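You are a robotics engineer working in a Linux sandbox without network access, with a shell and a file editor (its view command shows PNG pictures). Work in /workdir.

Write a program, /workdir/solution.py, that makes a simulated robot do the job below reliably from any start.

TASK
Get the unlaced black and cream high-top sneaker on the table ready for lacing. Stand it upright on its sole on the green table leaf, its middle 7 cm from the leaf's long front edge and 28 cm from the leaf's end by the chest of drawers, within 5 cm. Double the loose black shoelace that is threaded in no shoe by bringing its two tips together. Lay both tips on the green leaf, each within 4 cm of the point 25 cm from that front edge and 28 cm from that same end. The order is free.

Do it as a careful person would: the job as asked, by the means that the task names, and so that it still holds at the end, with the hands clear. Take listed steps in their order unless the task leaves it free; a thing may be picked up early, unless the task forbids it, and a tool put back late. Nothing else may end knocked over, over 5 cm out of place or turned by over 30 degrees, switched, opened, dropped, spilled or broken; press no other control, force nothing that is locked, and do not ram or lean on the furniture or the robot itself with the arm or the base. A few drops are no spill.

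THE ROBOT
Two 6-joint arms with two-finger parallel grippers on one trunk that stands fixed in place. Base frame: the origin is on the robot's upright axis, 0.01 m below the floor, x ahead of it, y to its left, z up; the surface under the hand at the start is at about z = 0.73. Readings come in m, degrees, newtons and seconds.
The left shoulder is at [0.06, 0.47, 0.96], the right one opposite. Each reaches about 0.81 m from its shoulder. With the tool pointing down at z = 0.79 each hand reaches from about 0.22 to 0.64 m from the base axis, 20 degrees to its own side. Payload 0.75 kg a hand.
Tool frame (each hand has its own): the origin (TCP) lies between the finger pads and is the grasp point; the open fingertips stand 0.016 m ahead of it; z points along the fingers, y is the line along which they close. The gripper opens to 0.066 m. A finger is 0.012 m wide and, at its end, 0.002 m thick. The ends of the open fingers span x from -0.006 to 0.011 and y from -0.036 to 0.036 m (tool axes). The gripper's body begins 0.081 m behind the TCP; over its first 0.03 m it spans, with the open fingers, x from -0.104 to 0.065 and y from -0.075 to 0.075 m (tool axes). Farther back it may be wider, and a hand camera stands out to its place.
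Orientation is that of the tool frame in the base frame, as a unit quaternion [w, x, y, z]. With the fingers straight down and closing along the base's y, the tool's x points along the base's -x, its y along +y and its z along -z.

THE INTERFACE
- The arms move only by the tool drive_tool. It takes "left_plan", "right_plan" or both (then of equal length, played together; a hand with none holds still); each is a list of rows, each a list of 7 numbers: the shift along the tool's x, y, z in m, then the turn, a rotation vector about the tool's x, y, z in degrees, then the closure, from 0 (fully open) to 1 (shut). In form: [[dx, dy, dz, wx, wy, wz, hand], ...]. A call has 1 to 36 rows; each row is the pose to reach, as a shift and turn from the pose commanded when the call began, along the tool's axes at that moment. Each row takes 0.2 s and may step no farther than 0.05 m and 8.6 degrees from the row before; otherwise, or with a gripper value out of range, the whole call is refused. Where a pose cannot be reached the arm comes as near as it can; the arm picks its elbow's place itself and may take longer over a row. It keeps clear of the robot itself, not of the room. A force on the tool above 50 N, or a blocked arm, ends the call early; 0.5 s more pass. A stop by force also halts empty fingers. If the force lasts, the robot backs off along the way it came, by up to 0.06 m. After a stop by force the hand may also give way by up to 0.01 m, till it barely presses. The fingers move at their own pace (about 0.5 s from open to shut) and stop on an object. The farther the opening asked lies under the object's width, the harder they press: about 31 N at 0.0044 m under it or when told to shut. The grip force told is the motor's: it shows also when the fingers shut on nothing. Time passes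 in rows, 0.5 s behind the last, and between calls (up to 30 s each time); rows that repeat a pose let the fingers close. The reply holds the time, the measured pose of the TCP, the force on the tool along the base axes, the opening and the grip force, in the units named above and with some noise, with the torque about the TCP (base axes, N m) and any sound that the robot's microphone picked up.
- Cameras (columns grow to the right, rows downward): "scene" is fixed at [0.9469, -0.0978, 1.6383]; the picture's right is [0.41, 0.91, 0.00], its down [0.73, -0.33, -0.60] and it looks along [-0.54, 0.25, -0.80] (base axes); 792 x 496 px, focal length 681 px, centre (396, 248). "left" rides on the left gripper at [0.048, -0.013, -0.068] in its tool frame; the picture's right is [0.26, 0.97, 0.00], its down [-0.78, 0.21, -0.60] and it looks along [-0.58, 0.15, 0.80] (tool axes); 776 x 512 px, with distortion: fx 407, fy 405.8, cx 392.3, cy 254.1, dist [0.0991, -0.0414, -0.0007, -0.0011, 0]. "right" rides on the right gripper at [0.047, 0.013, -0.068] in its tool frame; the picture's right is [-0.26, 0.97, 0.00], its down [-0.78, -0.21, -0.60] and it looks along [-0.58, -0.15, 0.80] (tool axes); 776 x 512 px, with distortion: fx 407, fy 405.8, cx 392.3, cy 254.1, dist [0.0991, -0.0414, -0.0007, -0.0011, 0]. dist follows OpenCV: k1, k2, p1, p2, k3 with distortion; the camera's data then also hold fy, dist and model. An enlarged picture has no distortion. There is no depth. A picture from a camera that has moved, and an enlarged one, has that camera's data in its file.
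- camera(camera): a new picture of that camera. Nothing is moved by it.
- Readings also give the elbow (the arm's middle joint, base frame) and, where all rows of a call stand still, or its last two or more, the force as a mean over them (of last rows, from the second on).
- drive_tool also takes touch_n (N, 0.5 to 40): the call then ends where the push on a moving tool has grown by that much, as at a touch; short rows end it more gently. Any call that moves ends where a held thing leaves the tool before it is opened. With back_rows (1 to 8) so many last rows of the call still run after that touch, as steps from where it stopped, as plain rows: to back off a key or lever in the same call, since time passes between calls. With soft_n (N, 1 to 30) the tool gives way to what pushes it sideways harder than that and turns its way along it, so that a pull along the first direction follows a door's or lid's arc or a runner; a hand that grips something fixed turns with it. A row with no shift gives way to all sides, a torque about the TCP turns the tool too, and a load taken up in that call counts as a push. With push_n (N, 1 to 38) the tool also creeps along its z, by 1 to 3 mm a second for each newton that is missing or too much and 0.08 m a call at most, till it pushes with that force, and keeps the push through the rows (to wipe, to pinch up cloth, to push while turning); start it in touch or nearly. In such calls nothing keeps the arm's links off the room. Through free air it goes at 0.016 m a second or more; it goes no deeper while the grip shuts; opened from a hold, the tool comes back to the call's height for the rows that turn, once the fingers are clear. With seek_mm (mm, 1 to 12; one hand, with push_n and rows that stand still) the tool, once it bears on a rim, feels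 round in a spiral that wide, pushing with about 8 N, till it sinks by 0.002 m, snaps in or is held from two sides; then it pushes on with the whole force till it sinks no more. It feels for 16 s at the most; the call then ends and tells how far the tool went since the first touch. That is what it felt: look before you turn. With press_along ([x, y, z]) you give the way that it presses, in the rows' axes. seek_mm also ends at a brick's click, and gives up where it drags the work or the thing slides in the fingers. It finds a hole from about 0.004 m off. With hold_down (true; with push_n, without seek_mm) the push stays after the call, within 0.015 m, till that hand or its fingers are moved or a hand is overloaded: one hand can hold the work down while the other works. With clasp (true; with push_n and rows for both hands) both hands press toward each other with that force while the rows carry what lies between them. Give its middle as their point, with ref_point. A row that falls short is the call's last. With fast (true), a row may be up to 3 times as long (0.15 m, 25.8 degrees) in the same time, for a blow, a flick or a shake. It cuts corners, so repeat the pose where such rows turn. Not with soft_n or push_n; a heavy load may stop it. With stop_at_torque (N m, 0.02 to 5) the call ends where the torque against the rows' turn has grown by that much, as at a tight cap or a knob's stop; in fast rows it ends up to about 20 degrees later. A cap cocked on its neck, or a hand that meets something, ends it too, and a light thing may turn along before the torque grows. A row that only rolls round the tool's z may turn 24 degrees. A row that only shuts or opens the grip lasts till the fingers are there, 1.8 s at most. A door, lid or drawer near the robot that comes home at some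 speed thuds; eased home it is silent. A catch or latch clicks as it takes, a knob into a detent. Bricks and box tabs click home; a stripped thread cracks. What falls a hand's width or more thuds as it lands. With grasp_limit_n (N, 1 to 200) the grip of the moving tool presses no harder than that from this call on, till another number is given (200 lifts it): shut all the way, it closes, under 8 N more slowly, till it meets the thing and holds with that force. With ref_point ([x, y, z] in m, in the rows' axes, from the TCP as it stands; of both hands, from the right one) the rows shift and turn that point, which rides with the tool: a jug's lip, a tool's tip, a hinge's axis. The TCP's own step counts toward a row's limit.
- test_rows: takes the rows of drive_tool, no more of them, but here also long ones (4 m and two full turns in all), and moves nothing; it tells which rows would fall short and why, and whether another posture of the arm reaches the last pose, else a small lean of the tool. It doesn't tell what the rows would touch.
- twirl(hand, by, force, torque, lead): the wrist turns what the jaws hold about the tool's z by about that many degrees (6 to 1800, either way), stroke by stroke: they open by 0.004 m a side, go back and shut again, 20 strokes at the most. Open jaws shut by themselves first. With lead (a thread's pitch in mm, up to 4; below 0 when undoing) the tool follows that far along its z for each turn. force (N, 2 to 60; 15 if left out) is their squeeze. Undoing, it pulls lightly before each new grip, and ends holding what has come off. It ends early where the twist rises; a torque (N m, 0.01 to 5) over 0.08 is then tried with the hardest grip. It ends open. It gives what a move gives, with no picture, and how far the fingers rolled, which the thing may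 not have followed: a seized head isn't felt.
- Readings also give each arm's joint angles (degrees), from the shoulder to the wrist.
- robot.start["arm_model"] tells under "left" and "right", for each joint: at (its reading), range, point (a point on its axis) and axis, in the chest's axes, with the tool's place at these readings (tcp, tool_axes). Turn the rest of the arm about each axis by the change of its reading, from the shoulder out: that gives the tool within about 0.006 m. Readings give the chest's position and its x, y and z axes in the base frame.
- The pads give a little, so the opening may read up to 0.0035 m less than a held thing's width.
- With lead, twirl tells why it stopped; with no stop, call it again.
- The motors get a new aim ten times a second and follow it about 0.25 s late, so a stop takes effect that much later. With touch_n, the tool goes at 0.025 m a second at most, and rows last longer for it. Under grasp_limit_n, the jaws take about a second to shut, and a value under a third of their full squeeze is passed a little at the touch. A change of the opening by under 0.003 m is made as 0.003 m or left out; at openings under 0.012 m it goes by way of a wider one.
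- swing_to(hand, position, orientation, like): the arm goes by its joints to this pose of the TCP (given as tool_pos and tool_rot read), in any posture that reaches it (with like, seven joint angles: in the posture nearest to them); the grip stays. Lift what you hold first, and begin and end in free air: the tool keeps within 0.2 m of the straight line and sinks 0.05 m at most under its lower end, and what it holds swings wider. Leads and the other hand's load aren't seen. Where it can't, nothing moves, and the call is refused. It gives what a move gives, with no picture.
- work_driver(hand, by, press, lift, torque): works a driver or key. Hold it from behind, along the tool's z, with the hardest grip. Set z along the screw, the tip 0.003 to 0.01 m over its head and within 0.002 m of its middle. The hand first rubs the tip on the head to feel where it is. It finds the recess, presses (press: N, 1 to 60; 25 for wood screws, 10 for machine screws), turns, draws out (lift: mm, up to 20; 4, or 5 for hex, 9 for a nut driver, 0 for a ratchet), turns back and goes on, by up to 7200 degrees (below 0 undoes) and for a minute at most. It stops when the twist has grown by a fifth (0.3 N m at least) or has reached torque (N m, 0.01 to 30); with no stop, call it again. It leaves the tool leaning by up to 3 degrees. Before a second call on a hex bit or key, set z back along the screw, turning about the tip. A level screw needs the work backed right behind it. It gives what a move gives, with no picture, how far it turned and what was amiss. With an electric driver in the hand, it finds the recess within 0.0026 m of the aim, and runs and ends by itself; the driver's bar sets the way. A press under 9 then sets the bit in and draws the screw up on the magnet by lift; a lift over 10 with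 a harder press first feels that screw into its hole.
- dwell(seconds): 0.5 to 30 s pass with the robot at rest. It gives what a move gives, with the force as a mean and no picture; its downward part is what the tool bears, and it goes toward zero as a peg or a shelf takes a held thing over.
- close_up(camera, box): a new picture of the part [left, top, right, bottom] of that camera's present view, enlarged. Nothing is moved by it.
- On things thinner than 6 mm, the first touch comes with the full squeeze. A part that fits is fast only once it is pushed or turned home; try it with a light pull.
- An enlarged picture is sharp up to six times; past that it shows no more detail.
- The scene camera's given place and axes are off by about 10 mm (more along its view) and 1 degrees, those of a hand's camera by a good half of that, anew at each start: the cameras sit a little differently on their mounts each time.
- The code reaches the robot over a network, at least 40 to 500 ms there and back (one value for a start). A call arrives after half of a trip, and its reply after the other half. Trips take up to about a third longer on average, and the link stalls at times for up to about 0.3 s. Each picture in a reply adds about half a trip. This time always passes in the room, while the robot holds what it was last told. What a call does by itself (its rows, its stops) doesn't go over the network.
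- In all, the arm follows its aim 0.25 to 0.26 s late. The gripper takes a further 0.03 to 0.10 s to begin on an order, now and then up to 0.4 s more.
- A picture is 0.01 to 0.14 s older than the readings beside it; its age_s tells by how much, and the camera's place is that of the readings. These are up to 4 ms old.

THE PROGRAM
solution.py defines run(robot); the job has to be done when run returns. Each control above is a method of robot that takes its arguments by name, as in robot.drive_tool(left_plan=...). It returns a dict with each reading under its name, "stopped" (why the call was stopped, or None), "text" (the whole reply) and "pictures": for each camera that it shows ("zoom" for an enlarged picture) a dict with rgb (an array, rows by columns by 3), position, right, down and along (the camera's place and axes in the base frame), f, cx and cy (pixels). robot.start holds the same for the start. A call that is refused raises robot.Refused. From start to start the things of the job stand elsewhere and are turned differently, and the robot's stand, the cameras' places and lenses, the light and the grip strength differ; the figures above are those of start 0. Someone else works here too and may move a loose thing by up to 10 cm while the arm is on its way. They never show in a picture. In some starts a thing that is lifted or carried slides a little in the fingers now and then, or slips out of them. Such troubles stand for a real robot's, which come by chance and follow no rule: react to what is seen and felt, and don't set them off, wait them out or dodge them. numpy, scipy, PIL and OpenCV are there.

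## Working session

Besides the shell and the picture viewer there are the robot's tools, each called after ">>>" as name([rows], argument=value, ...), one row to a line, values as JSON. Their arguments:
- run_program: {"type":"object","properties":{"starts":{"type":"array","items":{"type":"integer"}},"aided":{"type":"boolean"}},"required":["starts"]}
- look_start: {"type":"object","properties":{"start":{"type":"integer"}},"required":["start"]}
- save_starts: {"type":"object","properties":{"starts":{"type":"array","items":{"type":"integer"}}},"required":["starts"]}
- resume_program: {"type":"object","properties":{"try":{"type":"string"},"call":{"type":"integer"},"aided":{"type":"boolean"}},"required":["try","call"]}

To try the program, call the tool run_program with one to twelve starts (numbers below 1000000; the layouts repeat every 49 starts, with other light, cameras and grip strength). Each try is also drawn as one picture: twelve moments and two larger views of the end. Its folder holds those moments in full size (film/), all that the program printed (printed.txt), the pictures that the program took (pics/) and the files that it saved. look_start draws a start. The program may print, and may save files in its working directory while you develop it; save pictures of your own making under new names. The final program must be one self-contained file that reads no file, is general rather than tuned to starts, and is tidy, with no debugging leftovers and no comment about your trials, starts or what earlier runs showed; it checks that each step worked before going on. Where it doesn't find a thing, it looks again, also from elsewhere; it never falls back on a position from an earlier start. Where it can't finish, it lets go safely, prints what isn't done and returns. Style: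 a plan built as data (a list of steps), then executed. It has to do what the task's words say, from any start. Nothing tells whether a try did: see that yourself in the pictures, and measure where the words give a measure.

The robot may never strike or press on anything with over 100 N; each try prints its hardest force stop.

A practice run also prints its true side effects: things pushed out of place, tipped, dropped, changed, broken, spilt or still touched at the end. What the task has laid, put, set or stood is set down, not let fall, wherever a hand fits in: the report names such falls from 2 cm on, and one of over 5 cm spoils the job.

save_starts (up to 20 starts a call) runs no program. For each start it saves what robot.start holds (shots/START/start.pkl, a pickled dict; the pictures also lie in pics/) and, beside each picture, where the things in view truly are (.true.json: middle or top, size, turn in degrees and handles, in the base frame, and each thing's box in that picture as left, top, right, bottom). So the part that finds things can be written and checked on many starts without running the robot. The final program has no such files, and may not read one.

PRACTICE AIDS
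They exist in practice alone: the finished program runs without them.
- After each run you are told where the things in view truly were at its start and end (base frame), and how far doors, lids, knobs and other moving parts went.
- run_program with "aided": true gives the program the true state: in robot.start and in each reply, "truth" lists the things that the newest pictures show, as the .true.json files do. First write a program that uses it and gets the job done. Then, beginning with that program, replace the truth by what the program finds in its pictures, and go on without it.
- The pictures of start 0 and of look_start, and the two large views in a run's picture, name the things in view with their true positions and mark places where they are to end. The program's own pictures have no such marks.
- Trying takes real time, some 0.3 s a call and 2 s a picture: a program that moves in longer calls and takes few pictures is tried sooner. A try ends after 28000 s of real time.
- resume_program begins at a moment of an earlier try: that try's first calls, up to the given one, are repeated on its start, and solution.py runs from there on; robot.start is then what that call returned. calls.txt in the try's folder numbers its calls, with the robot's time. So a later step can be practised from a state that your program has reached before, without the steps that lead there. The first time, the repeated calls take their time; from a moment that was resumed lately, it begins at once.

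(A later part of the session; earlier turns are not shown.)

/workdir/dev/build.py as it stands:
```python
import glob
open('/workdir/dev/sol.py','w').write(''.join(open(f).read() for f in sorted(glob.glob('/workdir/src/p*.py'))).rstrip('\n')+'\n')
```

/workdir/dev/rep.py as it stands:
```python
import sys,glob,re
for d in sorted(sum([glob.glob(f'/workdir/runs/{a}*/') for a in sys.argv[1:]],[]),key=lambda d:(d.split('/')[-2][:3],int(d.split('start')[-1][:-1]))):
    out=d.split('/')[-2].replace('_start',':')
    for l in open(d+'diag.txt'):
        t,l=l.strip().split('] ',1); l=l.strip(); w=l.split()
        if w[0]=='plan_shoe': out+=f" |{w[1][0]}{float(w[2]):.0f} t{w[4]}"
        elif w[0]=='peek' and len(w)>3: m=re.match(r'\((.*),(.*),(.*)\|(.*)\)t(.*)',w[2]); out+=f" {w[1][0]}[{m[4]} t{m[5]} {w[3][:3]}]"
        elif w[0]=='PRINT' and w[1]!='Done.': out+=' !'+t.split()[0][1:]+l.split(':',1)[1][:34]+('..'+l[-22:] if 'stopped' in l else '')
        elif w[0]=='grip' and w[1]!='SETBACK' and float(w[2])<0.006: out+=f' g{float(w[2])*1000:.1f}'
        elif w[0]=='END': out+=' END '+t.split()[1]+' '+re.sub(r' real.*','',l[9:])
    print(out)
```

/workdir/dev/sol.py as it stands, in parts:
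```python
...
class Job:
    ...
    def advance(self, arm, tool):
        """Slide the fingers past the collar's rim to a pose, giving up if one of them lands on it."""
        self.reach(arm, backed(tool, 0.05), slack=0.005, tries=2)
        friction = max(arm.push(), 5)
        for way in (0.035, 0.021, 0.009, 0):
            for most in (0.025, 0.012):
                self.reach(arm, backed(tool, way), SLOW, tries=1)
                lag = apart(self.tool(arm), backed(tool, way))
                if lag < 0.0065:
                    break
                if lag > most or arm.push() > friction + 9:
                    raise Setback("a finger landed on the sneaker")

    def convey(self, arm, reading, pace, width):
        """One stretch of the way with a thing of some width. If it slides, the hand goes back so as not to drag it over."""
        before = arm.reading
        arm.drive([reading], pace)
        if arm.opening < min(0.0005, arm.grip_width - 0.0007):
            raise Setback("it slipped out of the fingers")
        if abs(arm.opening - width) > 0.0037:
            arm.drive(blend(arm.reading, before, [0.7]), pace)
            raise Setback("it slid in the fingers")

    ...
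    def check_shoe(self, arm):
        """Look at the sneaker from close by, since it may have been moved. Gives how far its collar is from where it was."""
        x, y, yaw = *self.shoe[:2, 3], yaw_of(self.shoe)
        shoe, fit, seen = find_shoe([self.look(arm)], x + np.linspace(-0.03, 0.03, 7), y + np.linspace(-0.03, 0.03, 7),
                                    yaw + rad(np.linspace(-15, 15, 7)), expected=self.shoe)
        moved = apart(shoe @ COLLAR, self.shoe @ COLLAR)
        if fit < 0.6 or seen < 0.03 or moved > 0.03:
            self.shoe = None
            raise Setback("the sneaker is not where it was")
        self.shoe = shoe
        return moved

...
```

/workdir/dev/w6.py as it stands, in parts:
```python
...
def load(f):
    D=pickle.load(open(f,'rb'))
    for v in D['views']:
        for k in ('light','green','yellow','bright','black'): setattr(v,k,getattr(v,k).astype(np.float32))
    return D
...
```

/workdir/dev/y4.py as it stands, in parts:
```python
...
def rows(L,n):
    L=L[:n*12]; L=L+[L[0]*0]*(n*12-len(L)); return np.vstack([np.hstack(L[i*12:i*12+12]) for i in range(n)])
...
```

>>> run_program(starts=[147033,220503,225404,230333,235238,240145,245002,249909,254823,259737,264639,269546], aided=true)

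```text
start 147033: the program ran to its end; ended at 567 s after 327 calls; force stops 1, the hardest at 59 N; side effects: none; picture: runs/047_start147033/film.png
truly, at the start (base frame, m): high-top sneaker middle [0.566, -0.038, 0.799], turned -29.0 degrees; table front leaf top [0.364, 0.323, 0.723], turned -87.0 degrees; lace tip middle [0.461, 0.254, 0.725], turned 59.0 degrees; lace tip middle [0.425, -0.238, 0.725], turned -70.0 degrees; left-foot high-top tongue middle [0.569, -0.04, 0.812], turned to -0.6 degrees (shut -14.0, open 5.0); shoelace middle [0.429, 0.043, 0.725]; brass wire brush middle [0.643, 0.356, 0.737], turned 13.0 degrees; brass wire brush middle [0.648, 0.338, 0.728], turned 11.0 degrees; scrubbing brush middle [0.641, 0.399, 0.741], turned 12.0 degrees; steel wire brush middle [0.645, 0.373, 0.728], turned 12.0 degrees; toothbrush middle [0.616, 0.445, 0.762], turned 12.0 degrees
truly, at the end (base frame, m): high-top sneaker middle [0.295, 0.003, 0.8], turned -97.0 degrees; table front leaf top [0.364, 0.323, 0.723], turned -87.0 degrees; lace tip middle [0.472, 0.014, 0.726], turned -88.0 degrees; lace tip middle [0.476, 0.022, 0.729], turned 172.0 degrees
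truly, parts that move: left-foot high-top tongue turns from -14 (shut) to 5 (open) degrees: -0.6 at the start, -2.1 to -0.6 on the way, -2.1 at the end
lay the other tip beside it: the right hand was stopped: sto
Done.

start 220503: the program ran to its end; ended at 258 s after 161 calls; force stops 0; side effects: none; picture: runs/047_start220503/film.png
truly, at the start (base frame, m): high-top sneaker middle [0.477, -0.152, 0.797], turned 86.0 degrees; table front leaf top [0.315, 0.334, 0.722], turned -92.0 degrees; lace tip middle [0.373, 0.271, 0.723], turned 142.0 degrees; lace tip middle [0.324, -0.242, 0.723], turned 147.0 degrees; left-foot high-top tongue middle [0.477, -0.149, 0.81], turned to -0.6 degrees (shut -14.0, open 5.0); shoelace middle [0.392, -0.002, 0.715]; brass wire brush middle [0.599, 0.327, 0.726], turned 6.0 degrees; brass wire brush middle [0.596, 0.345, 0.735], turned 9.0 degrees; steel wire brush middle [0.599, 0.362, 0.726], turned 8.0 degrees; scrubbing brush middle [0.597, 0.388, 0.739], turned 7.0 degrees; toothbrush middle [0.576, 0.435, 0.76], turned 8.0 degrees; shoe wax tin middle [0.711, 0.025, 0.73], turned -82.0 degrees; tin lid middle [0.725, -0.195, 0.736], turned -112.0 degrees; shoe wax tin middle [0.725, -0.195, 0.73], turned -112.0 degrees; tin lid middle [0.705, -0.058, 0.727], turned -92.0 degrees; plastic tub middle [0.602, 0.472, 0.744], turned -88.0 degrees
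truly, at the end (base frame, m): high-top sneaker middle [0.24, 0.021, 0.797], turned 93.0 degrees; table front leaf top [0.315, 0.334, 0.722], turned -92.0 degrees; lace tip middle [0.399, 0.014, 0.724], turned -103.0 degrees; lace tip middle [0.407, 0.006, 0.724], turned 78.0 degrees
truly, parts that move: left-foot high-top tongue turns from -14 (shut) to 5 (open) degrees: -0.6 at the start, -1.4 to -0.6 on the way, -1.4 at the end; shoe dryer door turns from 0 (shut) to 110 (open) degrees: 0 at the start, 0 to 0 on the way, 0 at the end
Done.

start 225404: the program ran to its end; ended at 315 s after 162 calls; force stops 0; side effects: none; picture: runs/047_start225404/film.png
truly, at the start (base frame, m): high-top sneaker middle [0.55, -0.131, 0.789], turned 93.0 degrees; table front leaf top [0.371, 0.324, 0.714], turned -94.0 degrees; lace tip middle [0.378, 0.23, 0.715], turned -72.0 degrees; lace tip middle [0.369, -0.251, 0.715], turned -50.0 degrees; shoelace middle [0.386, 0.04, 0.715]; left-foot high-top tongue middle [0.55, -0.127, 0.802], turned to -0.6 degrees (shut -14.0, open 5.0); brass wire brush middle [0.654, 0.306, 0.718], turned 4.0 degrees; brass wire brush middle [0.652, 0.324, 0.727], turned 7.0 degrees; steel wire brush middle [0.655, 0.341, 0.718], turned 6.0 degrees; scrubbing brush middle [0.654, 0.367, 0.731], turned 5.0 degrees; toothbrush middle [0.635, 0.415, 0.752], turned 6.0 degrees
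truly, at the end (base frame, m): high-top sneaker middle [0.279, 0.002, 0.789], turned 74.0 degrees; table front leaf top [0.371, 0.324, 0.714], turned -94.0 degrees; lace tip middle [0.453, 0.009, 0.717], turned -65.0 degrees; lace tip middle [0.437, -0.002, 0.718], turned 47.0 degrees
truly, parts that move: left-foot high-top tongue turns from -14 (shut) to 5 (open) degrees: -0.6 at the start, -1.2 to -0.6 on the way, -1.2 at the end; small spray bottle trigger turns from 0 (shut) to 20 (open) degrees: -0 at the start, -0 to -0 on the way, -0 at the end
Done.

start 230333: the program ran to its end; ended at 367 s after 208 calls; force stops 0; side effects: none; picture: runs/047_start230333/film.png
truly, at the start (base frame, m): high-top sneaker middle [0.566, -0.038, 0.799], turned -29.0 degrees; table front leaf top [0.364, 0.323, 0.723], turned -87.0 degrees; lace tip middle [0.461, 0.253, 0.725], turned 59.0 degrees; lace tip middle [0.421, -0.24, 0.725], turned -77.0 degrees; left-foot high-top tongue middle [0.569, -0.04, 0.812], turned to -0.6 degrees (shut -14.0, open 5.0); shoelace middle [0.429, 0.042, 0.725]
truly, at the end (base frame, m): high-top sneaker middle [0.283, 0.008, 0.799], turned 100.0 degrees; table front leaf top [0.364, 0.323, 0.723], turned -87.0 degrees; lace tip middle [0.492, 0.031, 0.726], turned -40.0 degrees; lace tip middle [0.476, 0.029, 0.725], turned 13.0 degrees
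truly, parts that move: left-foot high-top tongue turns from -14 (shut) to 5 (open) degrees: -0.6 at the start, -1.6 to -0.6 on the way, -1.6 at the end
Done.

start 235238: the program ran to its end; ended at 475 s after 224 calls; force stops 0; side effects: none; picture: runs/047_start235238/film.png
truly, at the start (base frame, m): high-top sneaker middle [0.592, -0.107, 0.796], turned 84.0 degrees; table front leaf top [0.358, 0.306, 0.72], turned -92.0 degrees; lace tip middle [0.424, 0.209, 0.722], turned -69.0 degrees; lace tip middle [0.439, -0.262, 0.721], turned -139.0 degrees; left-foot high-top tongue middle [0.592, -0.104, 0.809], turned to -0.6 degrees (shut -14.0, open 5.0); shoelace middle [0.429, -0.007, 0.722]
truly, at the end (base frame, m): high-top sneaker middle [0.261, -0.008, 0.796], turned 92.0 degrees; table front leaf top [0.358, 0.306, 0.72], turned -92.0 degrees; lace tip middle [0.443, -0.009, 0.724], turned -76.0 degrees; lace tip middle [0.426, -0.015, 0.723], turned 71.0 degrees
truly, parts that move: left-foot high-top tongue turns from -14 (shut) to 5 (open) degrees: -0.6 at the start, -2.5 to -0.6 on the way, -2.5 at the end
Done.

start 240145: the program ran to its end; ended at 359 s after 213 calls; force stops 0; side effects: none; picture: runs/047_start240145/film.png
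truly, at the start (base frame, m): high-top sneaker middle [0.506, -0.013, 0.791], turned 85.0 degrees; table front leaf top [0.274, 0.376, 0.715], turned -86.0 degrees; lace tip middle [0.367, 0.359, 0.718], turned -135.0 degrees; lace tip middle [0.424, -0.179, 0.717], turned 37.0 degrees; left-foot high-top tongue middle [0.507, -0.01, 0.804], turned to -0.6 degrees (shut -14.0, open 5.0); shoelace middle [0.398, 0.102, 0.715]; brass wire brush middle [0.553, 0.413, 0.729], turned 14.0 degrees; brass wire brush middle [0.558, 0.396, 0.72], turned 12.0 degrees; scrubbing brush middle [0.55, 0.456, 0.733], turned 13.0 degrees; steel wire brush middle [0.555, 0.43, 0.72], turned 13.0 degrees; toothbrush middle [0.524, 0.501, 0.754], turned 13.0 degrees; tin lid middle [0.732, -0.113, 0.73], turned -106.0 degrees; tin lid middle [0.699, 0.022, 0.721], turned -86.0 degrees; plastic tub middle [0.547, 0.54, 0.738], turned -83.0 degrees; shoe wax tin middle [0.698, 0.105, 0.724], turned -76.0 degrees
truly, at the end (base frame, m): high-top sneaker middle [0.247, 0.052, 0.791], turned 87.0 degrees; table front leaf top [0.274, 0.376, 0.715], turned -86.0 degrees; lace tip middle [0.408, 0.063, 0.717], turned -81.0 degrees; lace tip middle [0.398, 0.04, 0.719], turned 99.0 degrees
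truly, parts that move: left-foot high-top tongue turns from -14 (shut) to 5 (open) degrees: -0.6 at the start, -2 to -0.6 on the way, -2 at the end
Done.

start 245002: the program ran to its end; ended at 442 s after 244 calls; force stops 1, the hardest at 50 N; side effects: none; picture: runs/047_start245002/film.png
truly, at the start (base frame, m): high-top sneaker middle [0.458, -0.106, 0.787], turned -179.0 degrees; table front leaf top [0.331, 0.332, 0.712], turned -92.0 degrees; lace tip middle [0.35, 0.246, 0.713], turned 179.0 degrees; lace tip middle [0.344, -0.246, 0.713], turned -175.0 degrees; left-foot high-top tongue middle [0.454, -0.106, 0.8], turned to -0.6 degrees (shut -14.0, open 5.0); shoelace middle [0.618, 0.056, 0.713]
truly, at the end (base frame, m): high-top sneaker middle [0.252, 0.023, 0.787], turned -84.0 degrees; table front leaf top [0.331, 0.332, 0.712], turned -92.0 degrees; lace tip middle [0.419, 0.014, 0.713], turned -121.0 degrees; lace tip middle [0.437, 0.006, 0.713], turned 101.0 degrees
truly, parts that move: left-foot high-top tongue turns from -14 (shut) to 5 (open) degrees: -0.6 at the start, -2.1 to -0.6 on the way, -2.1 at the end
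stand the sneaker at its place: the left hand was stopped: s
Done.

start 249909: the program ran to its end; ended at 472 s after 261 calls; force stops 0; side effects: none; picture: runs/047_start249909/film.png
truly, at the start (base frame, m): high-top sneaker middle [0.552, -0.092, 0.8], turned -59.0 degrees; table front leaf top [0.356, 0.382, 0.724], turned -92.0 degrees; lace tip middle [0.467, 0.295, 0.726], turned -62.0 degrees; shoe dryer door middle [0.654, -0.626, 0.892], turned to 0.0 degrees (shut 0.0, open 110.0); shoelace middle [0.624, 0.146, 0.726]; brass wire brush middle [0.637, 0.393, 0.738], turned 9.0 degrees; brass wire brush middle [0.64, 0.375, 0.729], turned 6.0 degrees; steel wire brush middle [0.64, 0.409, 0.729], turned 8.0 degrees; scrubbing brush middle [0.638, 0.435, 0.742], turned 7.0 degrees; toothbrush middle [0.617, 0.483, 0.763], turned 8.0 degrees; plastic tub middle [0.644, 0.52, 0.747], turned -88.0 degrees; left-foot high-top tongue middle [0.554, -0.095, 0.813], turned to -0.6 degrees (shut -14.0, open 5.0); shoe wax tin middle [0.752, 0.072, 0.733], turned -82.0 degrees
truly, at the end (base frame, m): high-top sneaker middle [0.264, 0.066, 0.8], turned -93.0 degrees; table front leaf top [0.356, 0.382, 0.724], turned -92.0 degrees; lace tip middle [0.45, 0.072, 0.726], turned -76.0 degrees; lace tip middle [0.444, 0.052, 0.726], turned 151.0 degrees
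truly, parts that move: shoe dryer door turns from 0 (shut) to 110 (open) degrees: 0 at the start, 0 to 0 on the way, 0 at the end; left-foot high-top tongue turns from -14 (shut) to 5 (open) degrees: -0.6 at the start, -1.9 to -0.6 on the way, -1.9 at the end
Done.

start 254823: the program ran to its end; ended at 361 s after 213 calls; force stops 0; side effects: none; picture: runs/047_start254823/film.png
truly, at the start (base frame, m): high-top sneaker middle [0.567, 0.07, 0.789], turned 53.0 degrees; table front leaf top [0.362, 0.375, 0.714], turned -90.0 degrees; lace tip middle [0.444, 0.427, 0.715], turned 40.0 degrees; lace tip middle [0.46, -0.138, 0.715], turned 135.0 degrees; left-foot high-top tongue middle [0.569, 0.073, 0.802], turned to -0.6 degrees (shut -14.0, open 5.0); shoelace middle [0.668, 0.139, 0.715]; tin lid middle [0.762, -0.007, 0.719], turned -90.0 degrees; tin lid middle [0.785, -0.144, 0.728], turned -110.0 degrees; shoe wax tin middle [0.785, -0.144, 0.722], turned -110.0 degrees
truly, at the end (base frame, m): high-top sneaker middle [0.278, 0.064, 0.789], turned 89.0 degrees; table front leaf top [0.362, 0.375, 0.714], turned -90.0 degrees; lace tip middle [0.463, 0.066, 0.715], turned 162.0 degrees; lace tip middle [0.46, 0.043, 0.715], turned 79.0 degrees
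truly, parts that move: left-foot high-top tongue turns from -14 (shut) to 5 (open) degrees: -0.6 at the start, -2.4 to -0.6 on the way, -2.4 at the end
Done.

start 259737: the program ran to its end; ended at 362 s after 212 calls; force stops 0; side effects: none; picture: runs/047_start259737/film.png
truly, at the start (base frame, m): high-top sneaker middle [0.574, -0.218, 0.789], turned -93.0 degrees; table front leaf top [0.402, 0.284, 0.713], turned -95.0 degrees; lace tip middle [0.52, 0.131, 0.714], turned 39.0 degrees; lace tip middle [0.47, -0.261, 0.714], turned 120.0 degrees; left-foot high-top tongue middle [0.574, -0.221, 0.802], turned to -0.6 degrees (shut -14.0, open 5.0)
truly, at the end (base frame, m): high-top sneaker middle [0.302, -0.029, 0.789], turned -98.0 degrees; table front leaf top [0.402, 0.284, 0.713], turned -95.0 degrees; lace tip middle [0.488, -0.022, 0.714], turned 154.0 degrees; lace tip middle [0.49, -0.044, 0.715], turned -152.0 degrees
truly, parts that move: left-foot high-top tongue turns from -14 (shut) to 5 (open) degrees: -0.6 at the start, -3.5 to -0.6 on the way, -3.5 at the end
Done.

start 264639: the program ran to its end; ended at 351 s after 214 calls; force stops 0; side effects: none; picture: runs/047_start264639/film.png
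truly, at the start (base frame, m): high-top sneaker middle [0.598, 0.084, 0.806], turned -68.0 degrees; table front leaf top [0.372, 0.348, 0.73], turned -87.0 degrees; lace tip middle [0.449, 0.328, 0.731], turned -97.0 degrees; lace tip middle [0.473, -0.155, 0.731], turned 128.0 degrees; left-foot high-top tongue middle [0.599, 0.081, 0.819], turned to -0.5 degrees (shut -14.0, open 5.0); brass wire brush middle [0.651, 0.382, 0.743], turned 13.0 degrees; brass wire brush middle [0.656, 0.364, 0.734], turned 11.0 degrees; scrubbing brush middle [0.649, 0.425, 0.747], turned 12.0 degrees; toothbrush middle [0.624, 0.47, 0.768], turned 13.0 degrees; steel wire brush middle [0.653, 0.399, 0.734], turned 12.0 degrees; plastic tub middle [0.647, 0.509, 0.752], turned -84.0 degrees; shoelace middle [0.697, 0.138, 0.731]
truly, at the end (base frame, m): high-top sneaker middle [0.311, 0.02, 0.805], turned -88.0 degrees; table front leaf top [0.372, 0.348, 0.73], turned -87.0 degrees; lace tip middle [0.482, 0.033, 0.731], turned -69.0 degrees; lace tip middle [0.494, 0.032, 0.731], turned 65.0 degrees
truly, parts that move: left-foot high-top tongue turns from -14 (shut) to 5 (open) degrees: -0.5 at the start, -2.1 to -0.5 on the way, -2.1 at the end
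Done.

start 269546: the program ran to its end; ended at 310 s after 161 calls; force stops 0; side effects: none; picture: runs/047_start269546/film.png
truly, at the start (base frame, m): high-top sneaker middle [0.559, 0.106, 0.795], turned -107.0 degrees; table front leaf top [0.336, 0.371, 0.719], turned -92.0 degrees; lace tip middle [0.452, -0.045, 0.721], turned 43.0 degrees; toothbrush middle [0.596, 0.473, 0.758], turned 8.0 degrees; brass wire brush middle [0.617, 0.383, 0.733], turned 9.0 degrees; scrubbing brush middle [0.618, 0.426, 0.737], turned 7.0 degrees; brass wire brush middle [0.62, 0.365, 0.724], turned 6.0 degrees; left-foot high-top tongue middle [0.558, 0.102, 0.808], turned to -0.6 degrees (shut -14.0, open 5.0); steel wire brush middle [0.62, 0.399, 0.724], turned 8.0 degrees; plastic tub middle [0.623, 0.51, 0.742], turned -88.0 degrees; shoelace middle [0.659, 0.142, 0.721]; plastic tub middle [0.803, 0.4, 0.742], turned -87.0 degrees; plastic tub middle [0.8, 0.521, 0.742], turned -89.0 degrees
truly, at the end (base frame, m): high-top sneaker middle [0.259, 0.051, 0.795], turned -90.0 degrees; table front leaf top [0.336, 0.371, 0.719], turned -92.0 degrees; lace tip middle [0.423, 0.054, 0.721], turned -140.0 degrees; lace tip middle [0.429, 0.039, 0.721], turned 33.0 degrees
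truly, parts that move: left-foot high-top tongue turns from -14 (shut) to 5 (open) degrees: -0.6 at the start, -1.2 to -0.6 on the way, -1.2 at the end
Done.
```

```bash
cd /workdir/dev; export OMP_NUM_THREADS=1; python3 rep.py 047 | sed 's/[pfc]\[[^]]*\] //g; s/the sneaker is not where it was/MOVED/g; s/it slid in the fingers/SLID/g; s/a finger landed on the sneaker/LANDED/g' | cut -c1-200; cat > c24.py <<'E'
import glob,sys,pickle,numpy as np
for d in sorted(sum([glob.glob(f'/workdir/runs/{a}_*') for a in sys.argv[1:]],[])):
    L=pickle.load(open(d+'/log.pkl','rb'))
    for i,(n,kw,r) in enumerate(L):
        if r.get('stopped') and 'force' in r['stopped']:
            h=list(kw)[0][:-5]; rows=np.array(kw[h+'_plan']); p=L[i-1][2]
            print(d[14:].replace('start',''),i,h[0],'rows',len(rows),'move',round(1000*np.linalg.norm(rows[-1,:3])),'cl',round(rows[-1,6],2),'o',p[h+'_opening'],r[h+'_opening'],'F',np.round(p[h+'_force']),np.round(r[h+'_force']),'elb',p[h+'_joint angles'][3],'z',round(p[h+'_tool_pos'][2],3))
E
python3 c24.py 040 041 042 045 046 047; python3 - <<'E'
import pickle
L=pickle.load(open('/workdir/runs/047_start147033/log.pkl','rb'))
print([r['stopped'] for n,k,r in L if r.get('stopped')])
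E
```

```text
047:147033 |r8 t19 |l1 t8 g1.8 !167 the right hand was stopped: stopp.. the force on the tool g1.8 g1.8 g3.0 END 567s (64,282,77|-100)t1 tips (242,283,3|-91) (246,291,6|169)
047:220503 |r1 t8 g1.7 g1.7 END 258s (86,282,75|95)t0 tips (245,281,2|-101) (253,273,2|80)
047:225404 |r2 t13 g1.6 g1.9 END 314s (81,270,75|78)t0 tips (254,289,3|-61) (239,277,4|51)
047:230333 |l8 t18 |r3 t8 g1.6 g1.6 END 366s (53,287,76|97)t0 tips (263,299,3|-43) (246,298,2|10)
047:235238 |r4 t24 |r0 t8 g1.8 g2.1 END 474s (64,280,76|94)t0 tips (246,286,4|-74) (229,279,3|73)
047:240145 |r6 t8 |l4 t14 g1.7 g1.8 END 359s (100,276,76|83)t0 tips (262,276,2|-85) (250,254,4|95)
047:245002 |r9 t19 |l2 t13 !71 the left hand was stopped: stoppe.. the force on the tool |l7 t19 g1.7 g1.6 END 442s (82,286,75|-82)t0 tips (249,283,1|-119) (267,275,1|103)
047:249909 |r9 t24 |l1 t8 g1.9 g1.9 g1.9 END 472s (69,278,76|-91)t0 tips (255,291,2|-74) (249,271,2|153)
047:254823 |r10 t24 |l1 t8 g1.7 g1.7 END 361s (66,287,75|89)t0 tips (251,288,1|162) (248,266,1|79)
047:259737 |r9 t19 |l0 t8 g1.8 g1.4 END 362s (78,277,76|-93)t0 tips (262,300,1|159) (266,278,2|-147)
047:264639 |l6 t24 |l0 t8 g1.7 g1.7 END 351s (72,273,75|-91)t0 tips (243,277,1|-72) (255,276,1|62)
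047:269546 |l7 t18 g1.5 g1.8 END 309s (84,275,76|-88)t0 tips (248,284,2|-138) (255,269,2|35)
041_107828 335 l rows 6 move 53 cl 0.55 o 0.0306 0.0299 F [-13.  21.  18.] [-1. -0. -2.] elb 61.3 z 0.811
042_107828 28 l rows 3 move 0 cl 1.0 o 0.0504 0.0277 F [-14.  17.  18.] [  5. -10.  -2.] elb 56.9 z 0.746
042_127440 306 l rows 3 move 0 cl 1.0 o 0.0301 0.0 F [-23.  23.   8.] [-8.  8. -1.] elb 51.7 z 0.738
045_132330 174 r rows 3 move 0 cl 1.0 o 0.0302 0.0079 F [ 7.  1. 17.] [-3. -1. -0.] elb 106.3 z 0.749
046_176418 235 l rows 3 move 0 cl 1.0 o 0.0296 0.0026 F [ 12. -10.  12.] [ 2. -2.  2.] elb 74.4 z 0.744
046_215641 221 l rows 1 move 5 cl 0.55 o 0.0296 0.03 F [-8.  6. 23.] [-5.  4.  3.] elb 126.4 z 0.742
047_147033 167 r rows 3 move 0 cl 1.0 o 0.0312 0.0078 F [-19. -13.  18.] [ 0. -1.  0.] elb 100.2 z 0.74
047_245002 71 l rows 3 move 16 cl 1.0 o 0.0211 0.0215 F [ 18. -22. -24.] [-8. 10. -3.] elb 57.2 z 0.839
['stopped in row 1 (right hand): the force on the tool passed its limit at 59 N (the readings are from after the stop); the commanded pose is now the measured one']
```

```bash
cd /workdir/dev; python3 build.py; wc -l sol.py; cat /workdir/solution.py; ls /workdir /workdir/dev | head -150
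```

```text
1601 sol.py
import sys; sys.path.insert(0,'/workdir/dev')
from wrap import run
/workdir:
dev
pics
runs
shots
solution.py
src
start0

/workdir/dev:
__pycache__
atlas.py
build.py
c1.py
c10.py
c11.py
c12.py
c13.py
c14.py
c15.py
c16.py
c17.py
c18.py
c2.py
c20.py
c21.py
c22.py
c23.py
c24.py
c3.py
c4.py
c5.py
c6.py
c7.py
c8.py
c9.py
carve.py
cv
d.sh
e1.py
e2.py
e3.py
e4.py
ed.py
exp.py
fingerfit.py
k0.py
k1.py
k10.py
k11.py
k2.py
k3.py
k4.py
k5.py
k6.py
k7.py
k8.py
k9.py
kin.py
m0.py
m1.py
m2.py
m3.py
m4.py
m5.py
moves.txt
out
rep.py
rig.py
shape.npy
sheet.py
show.py
sol.py
sol_old.py
src_v1
src_v2
src_v3
src_v4
src_v5
src_v6
src_v7
stats.py
stub.py
sv
t2.py
t3.py
t4.py
t5.py
t6.py
t7.py
t8.py
t_reg.py
truth.py
u1.py
u10.py
u2.py
u3.py
u4.py
u5.py
u6.py
u7.py
u8.py
u9.py
v1.py
v2.py
vis.py
w1.py
w2.py
w3.py
w4.py
w5.py
w6.py
w7.py
w8.py
w9.py
wrap.py
x0.py
x1.py
y1.py
y2.py
y3.py
y4.py
y5.py
y6.py
y7.py
y8.py
y9.py
```

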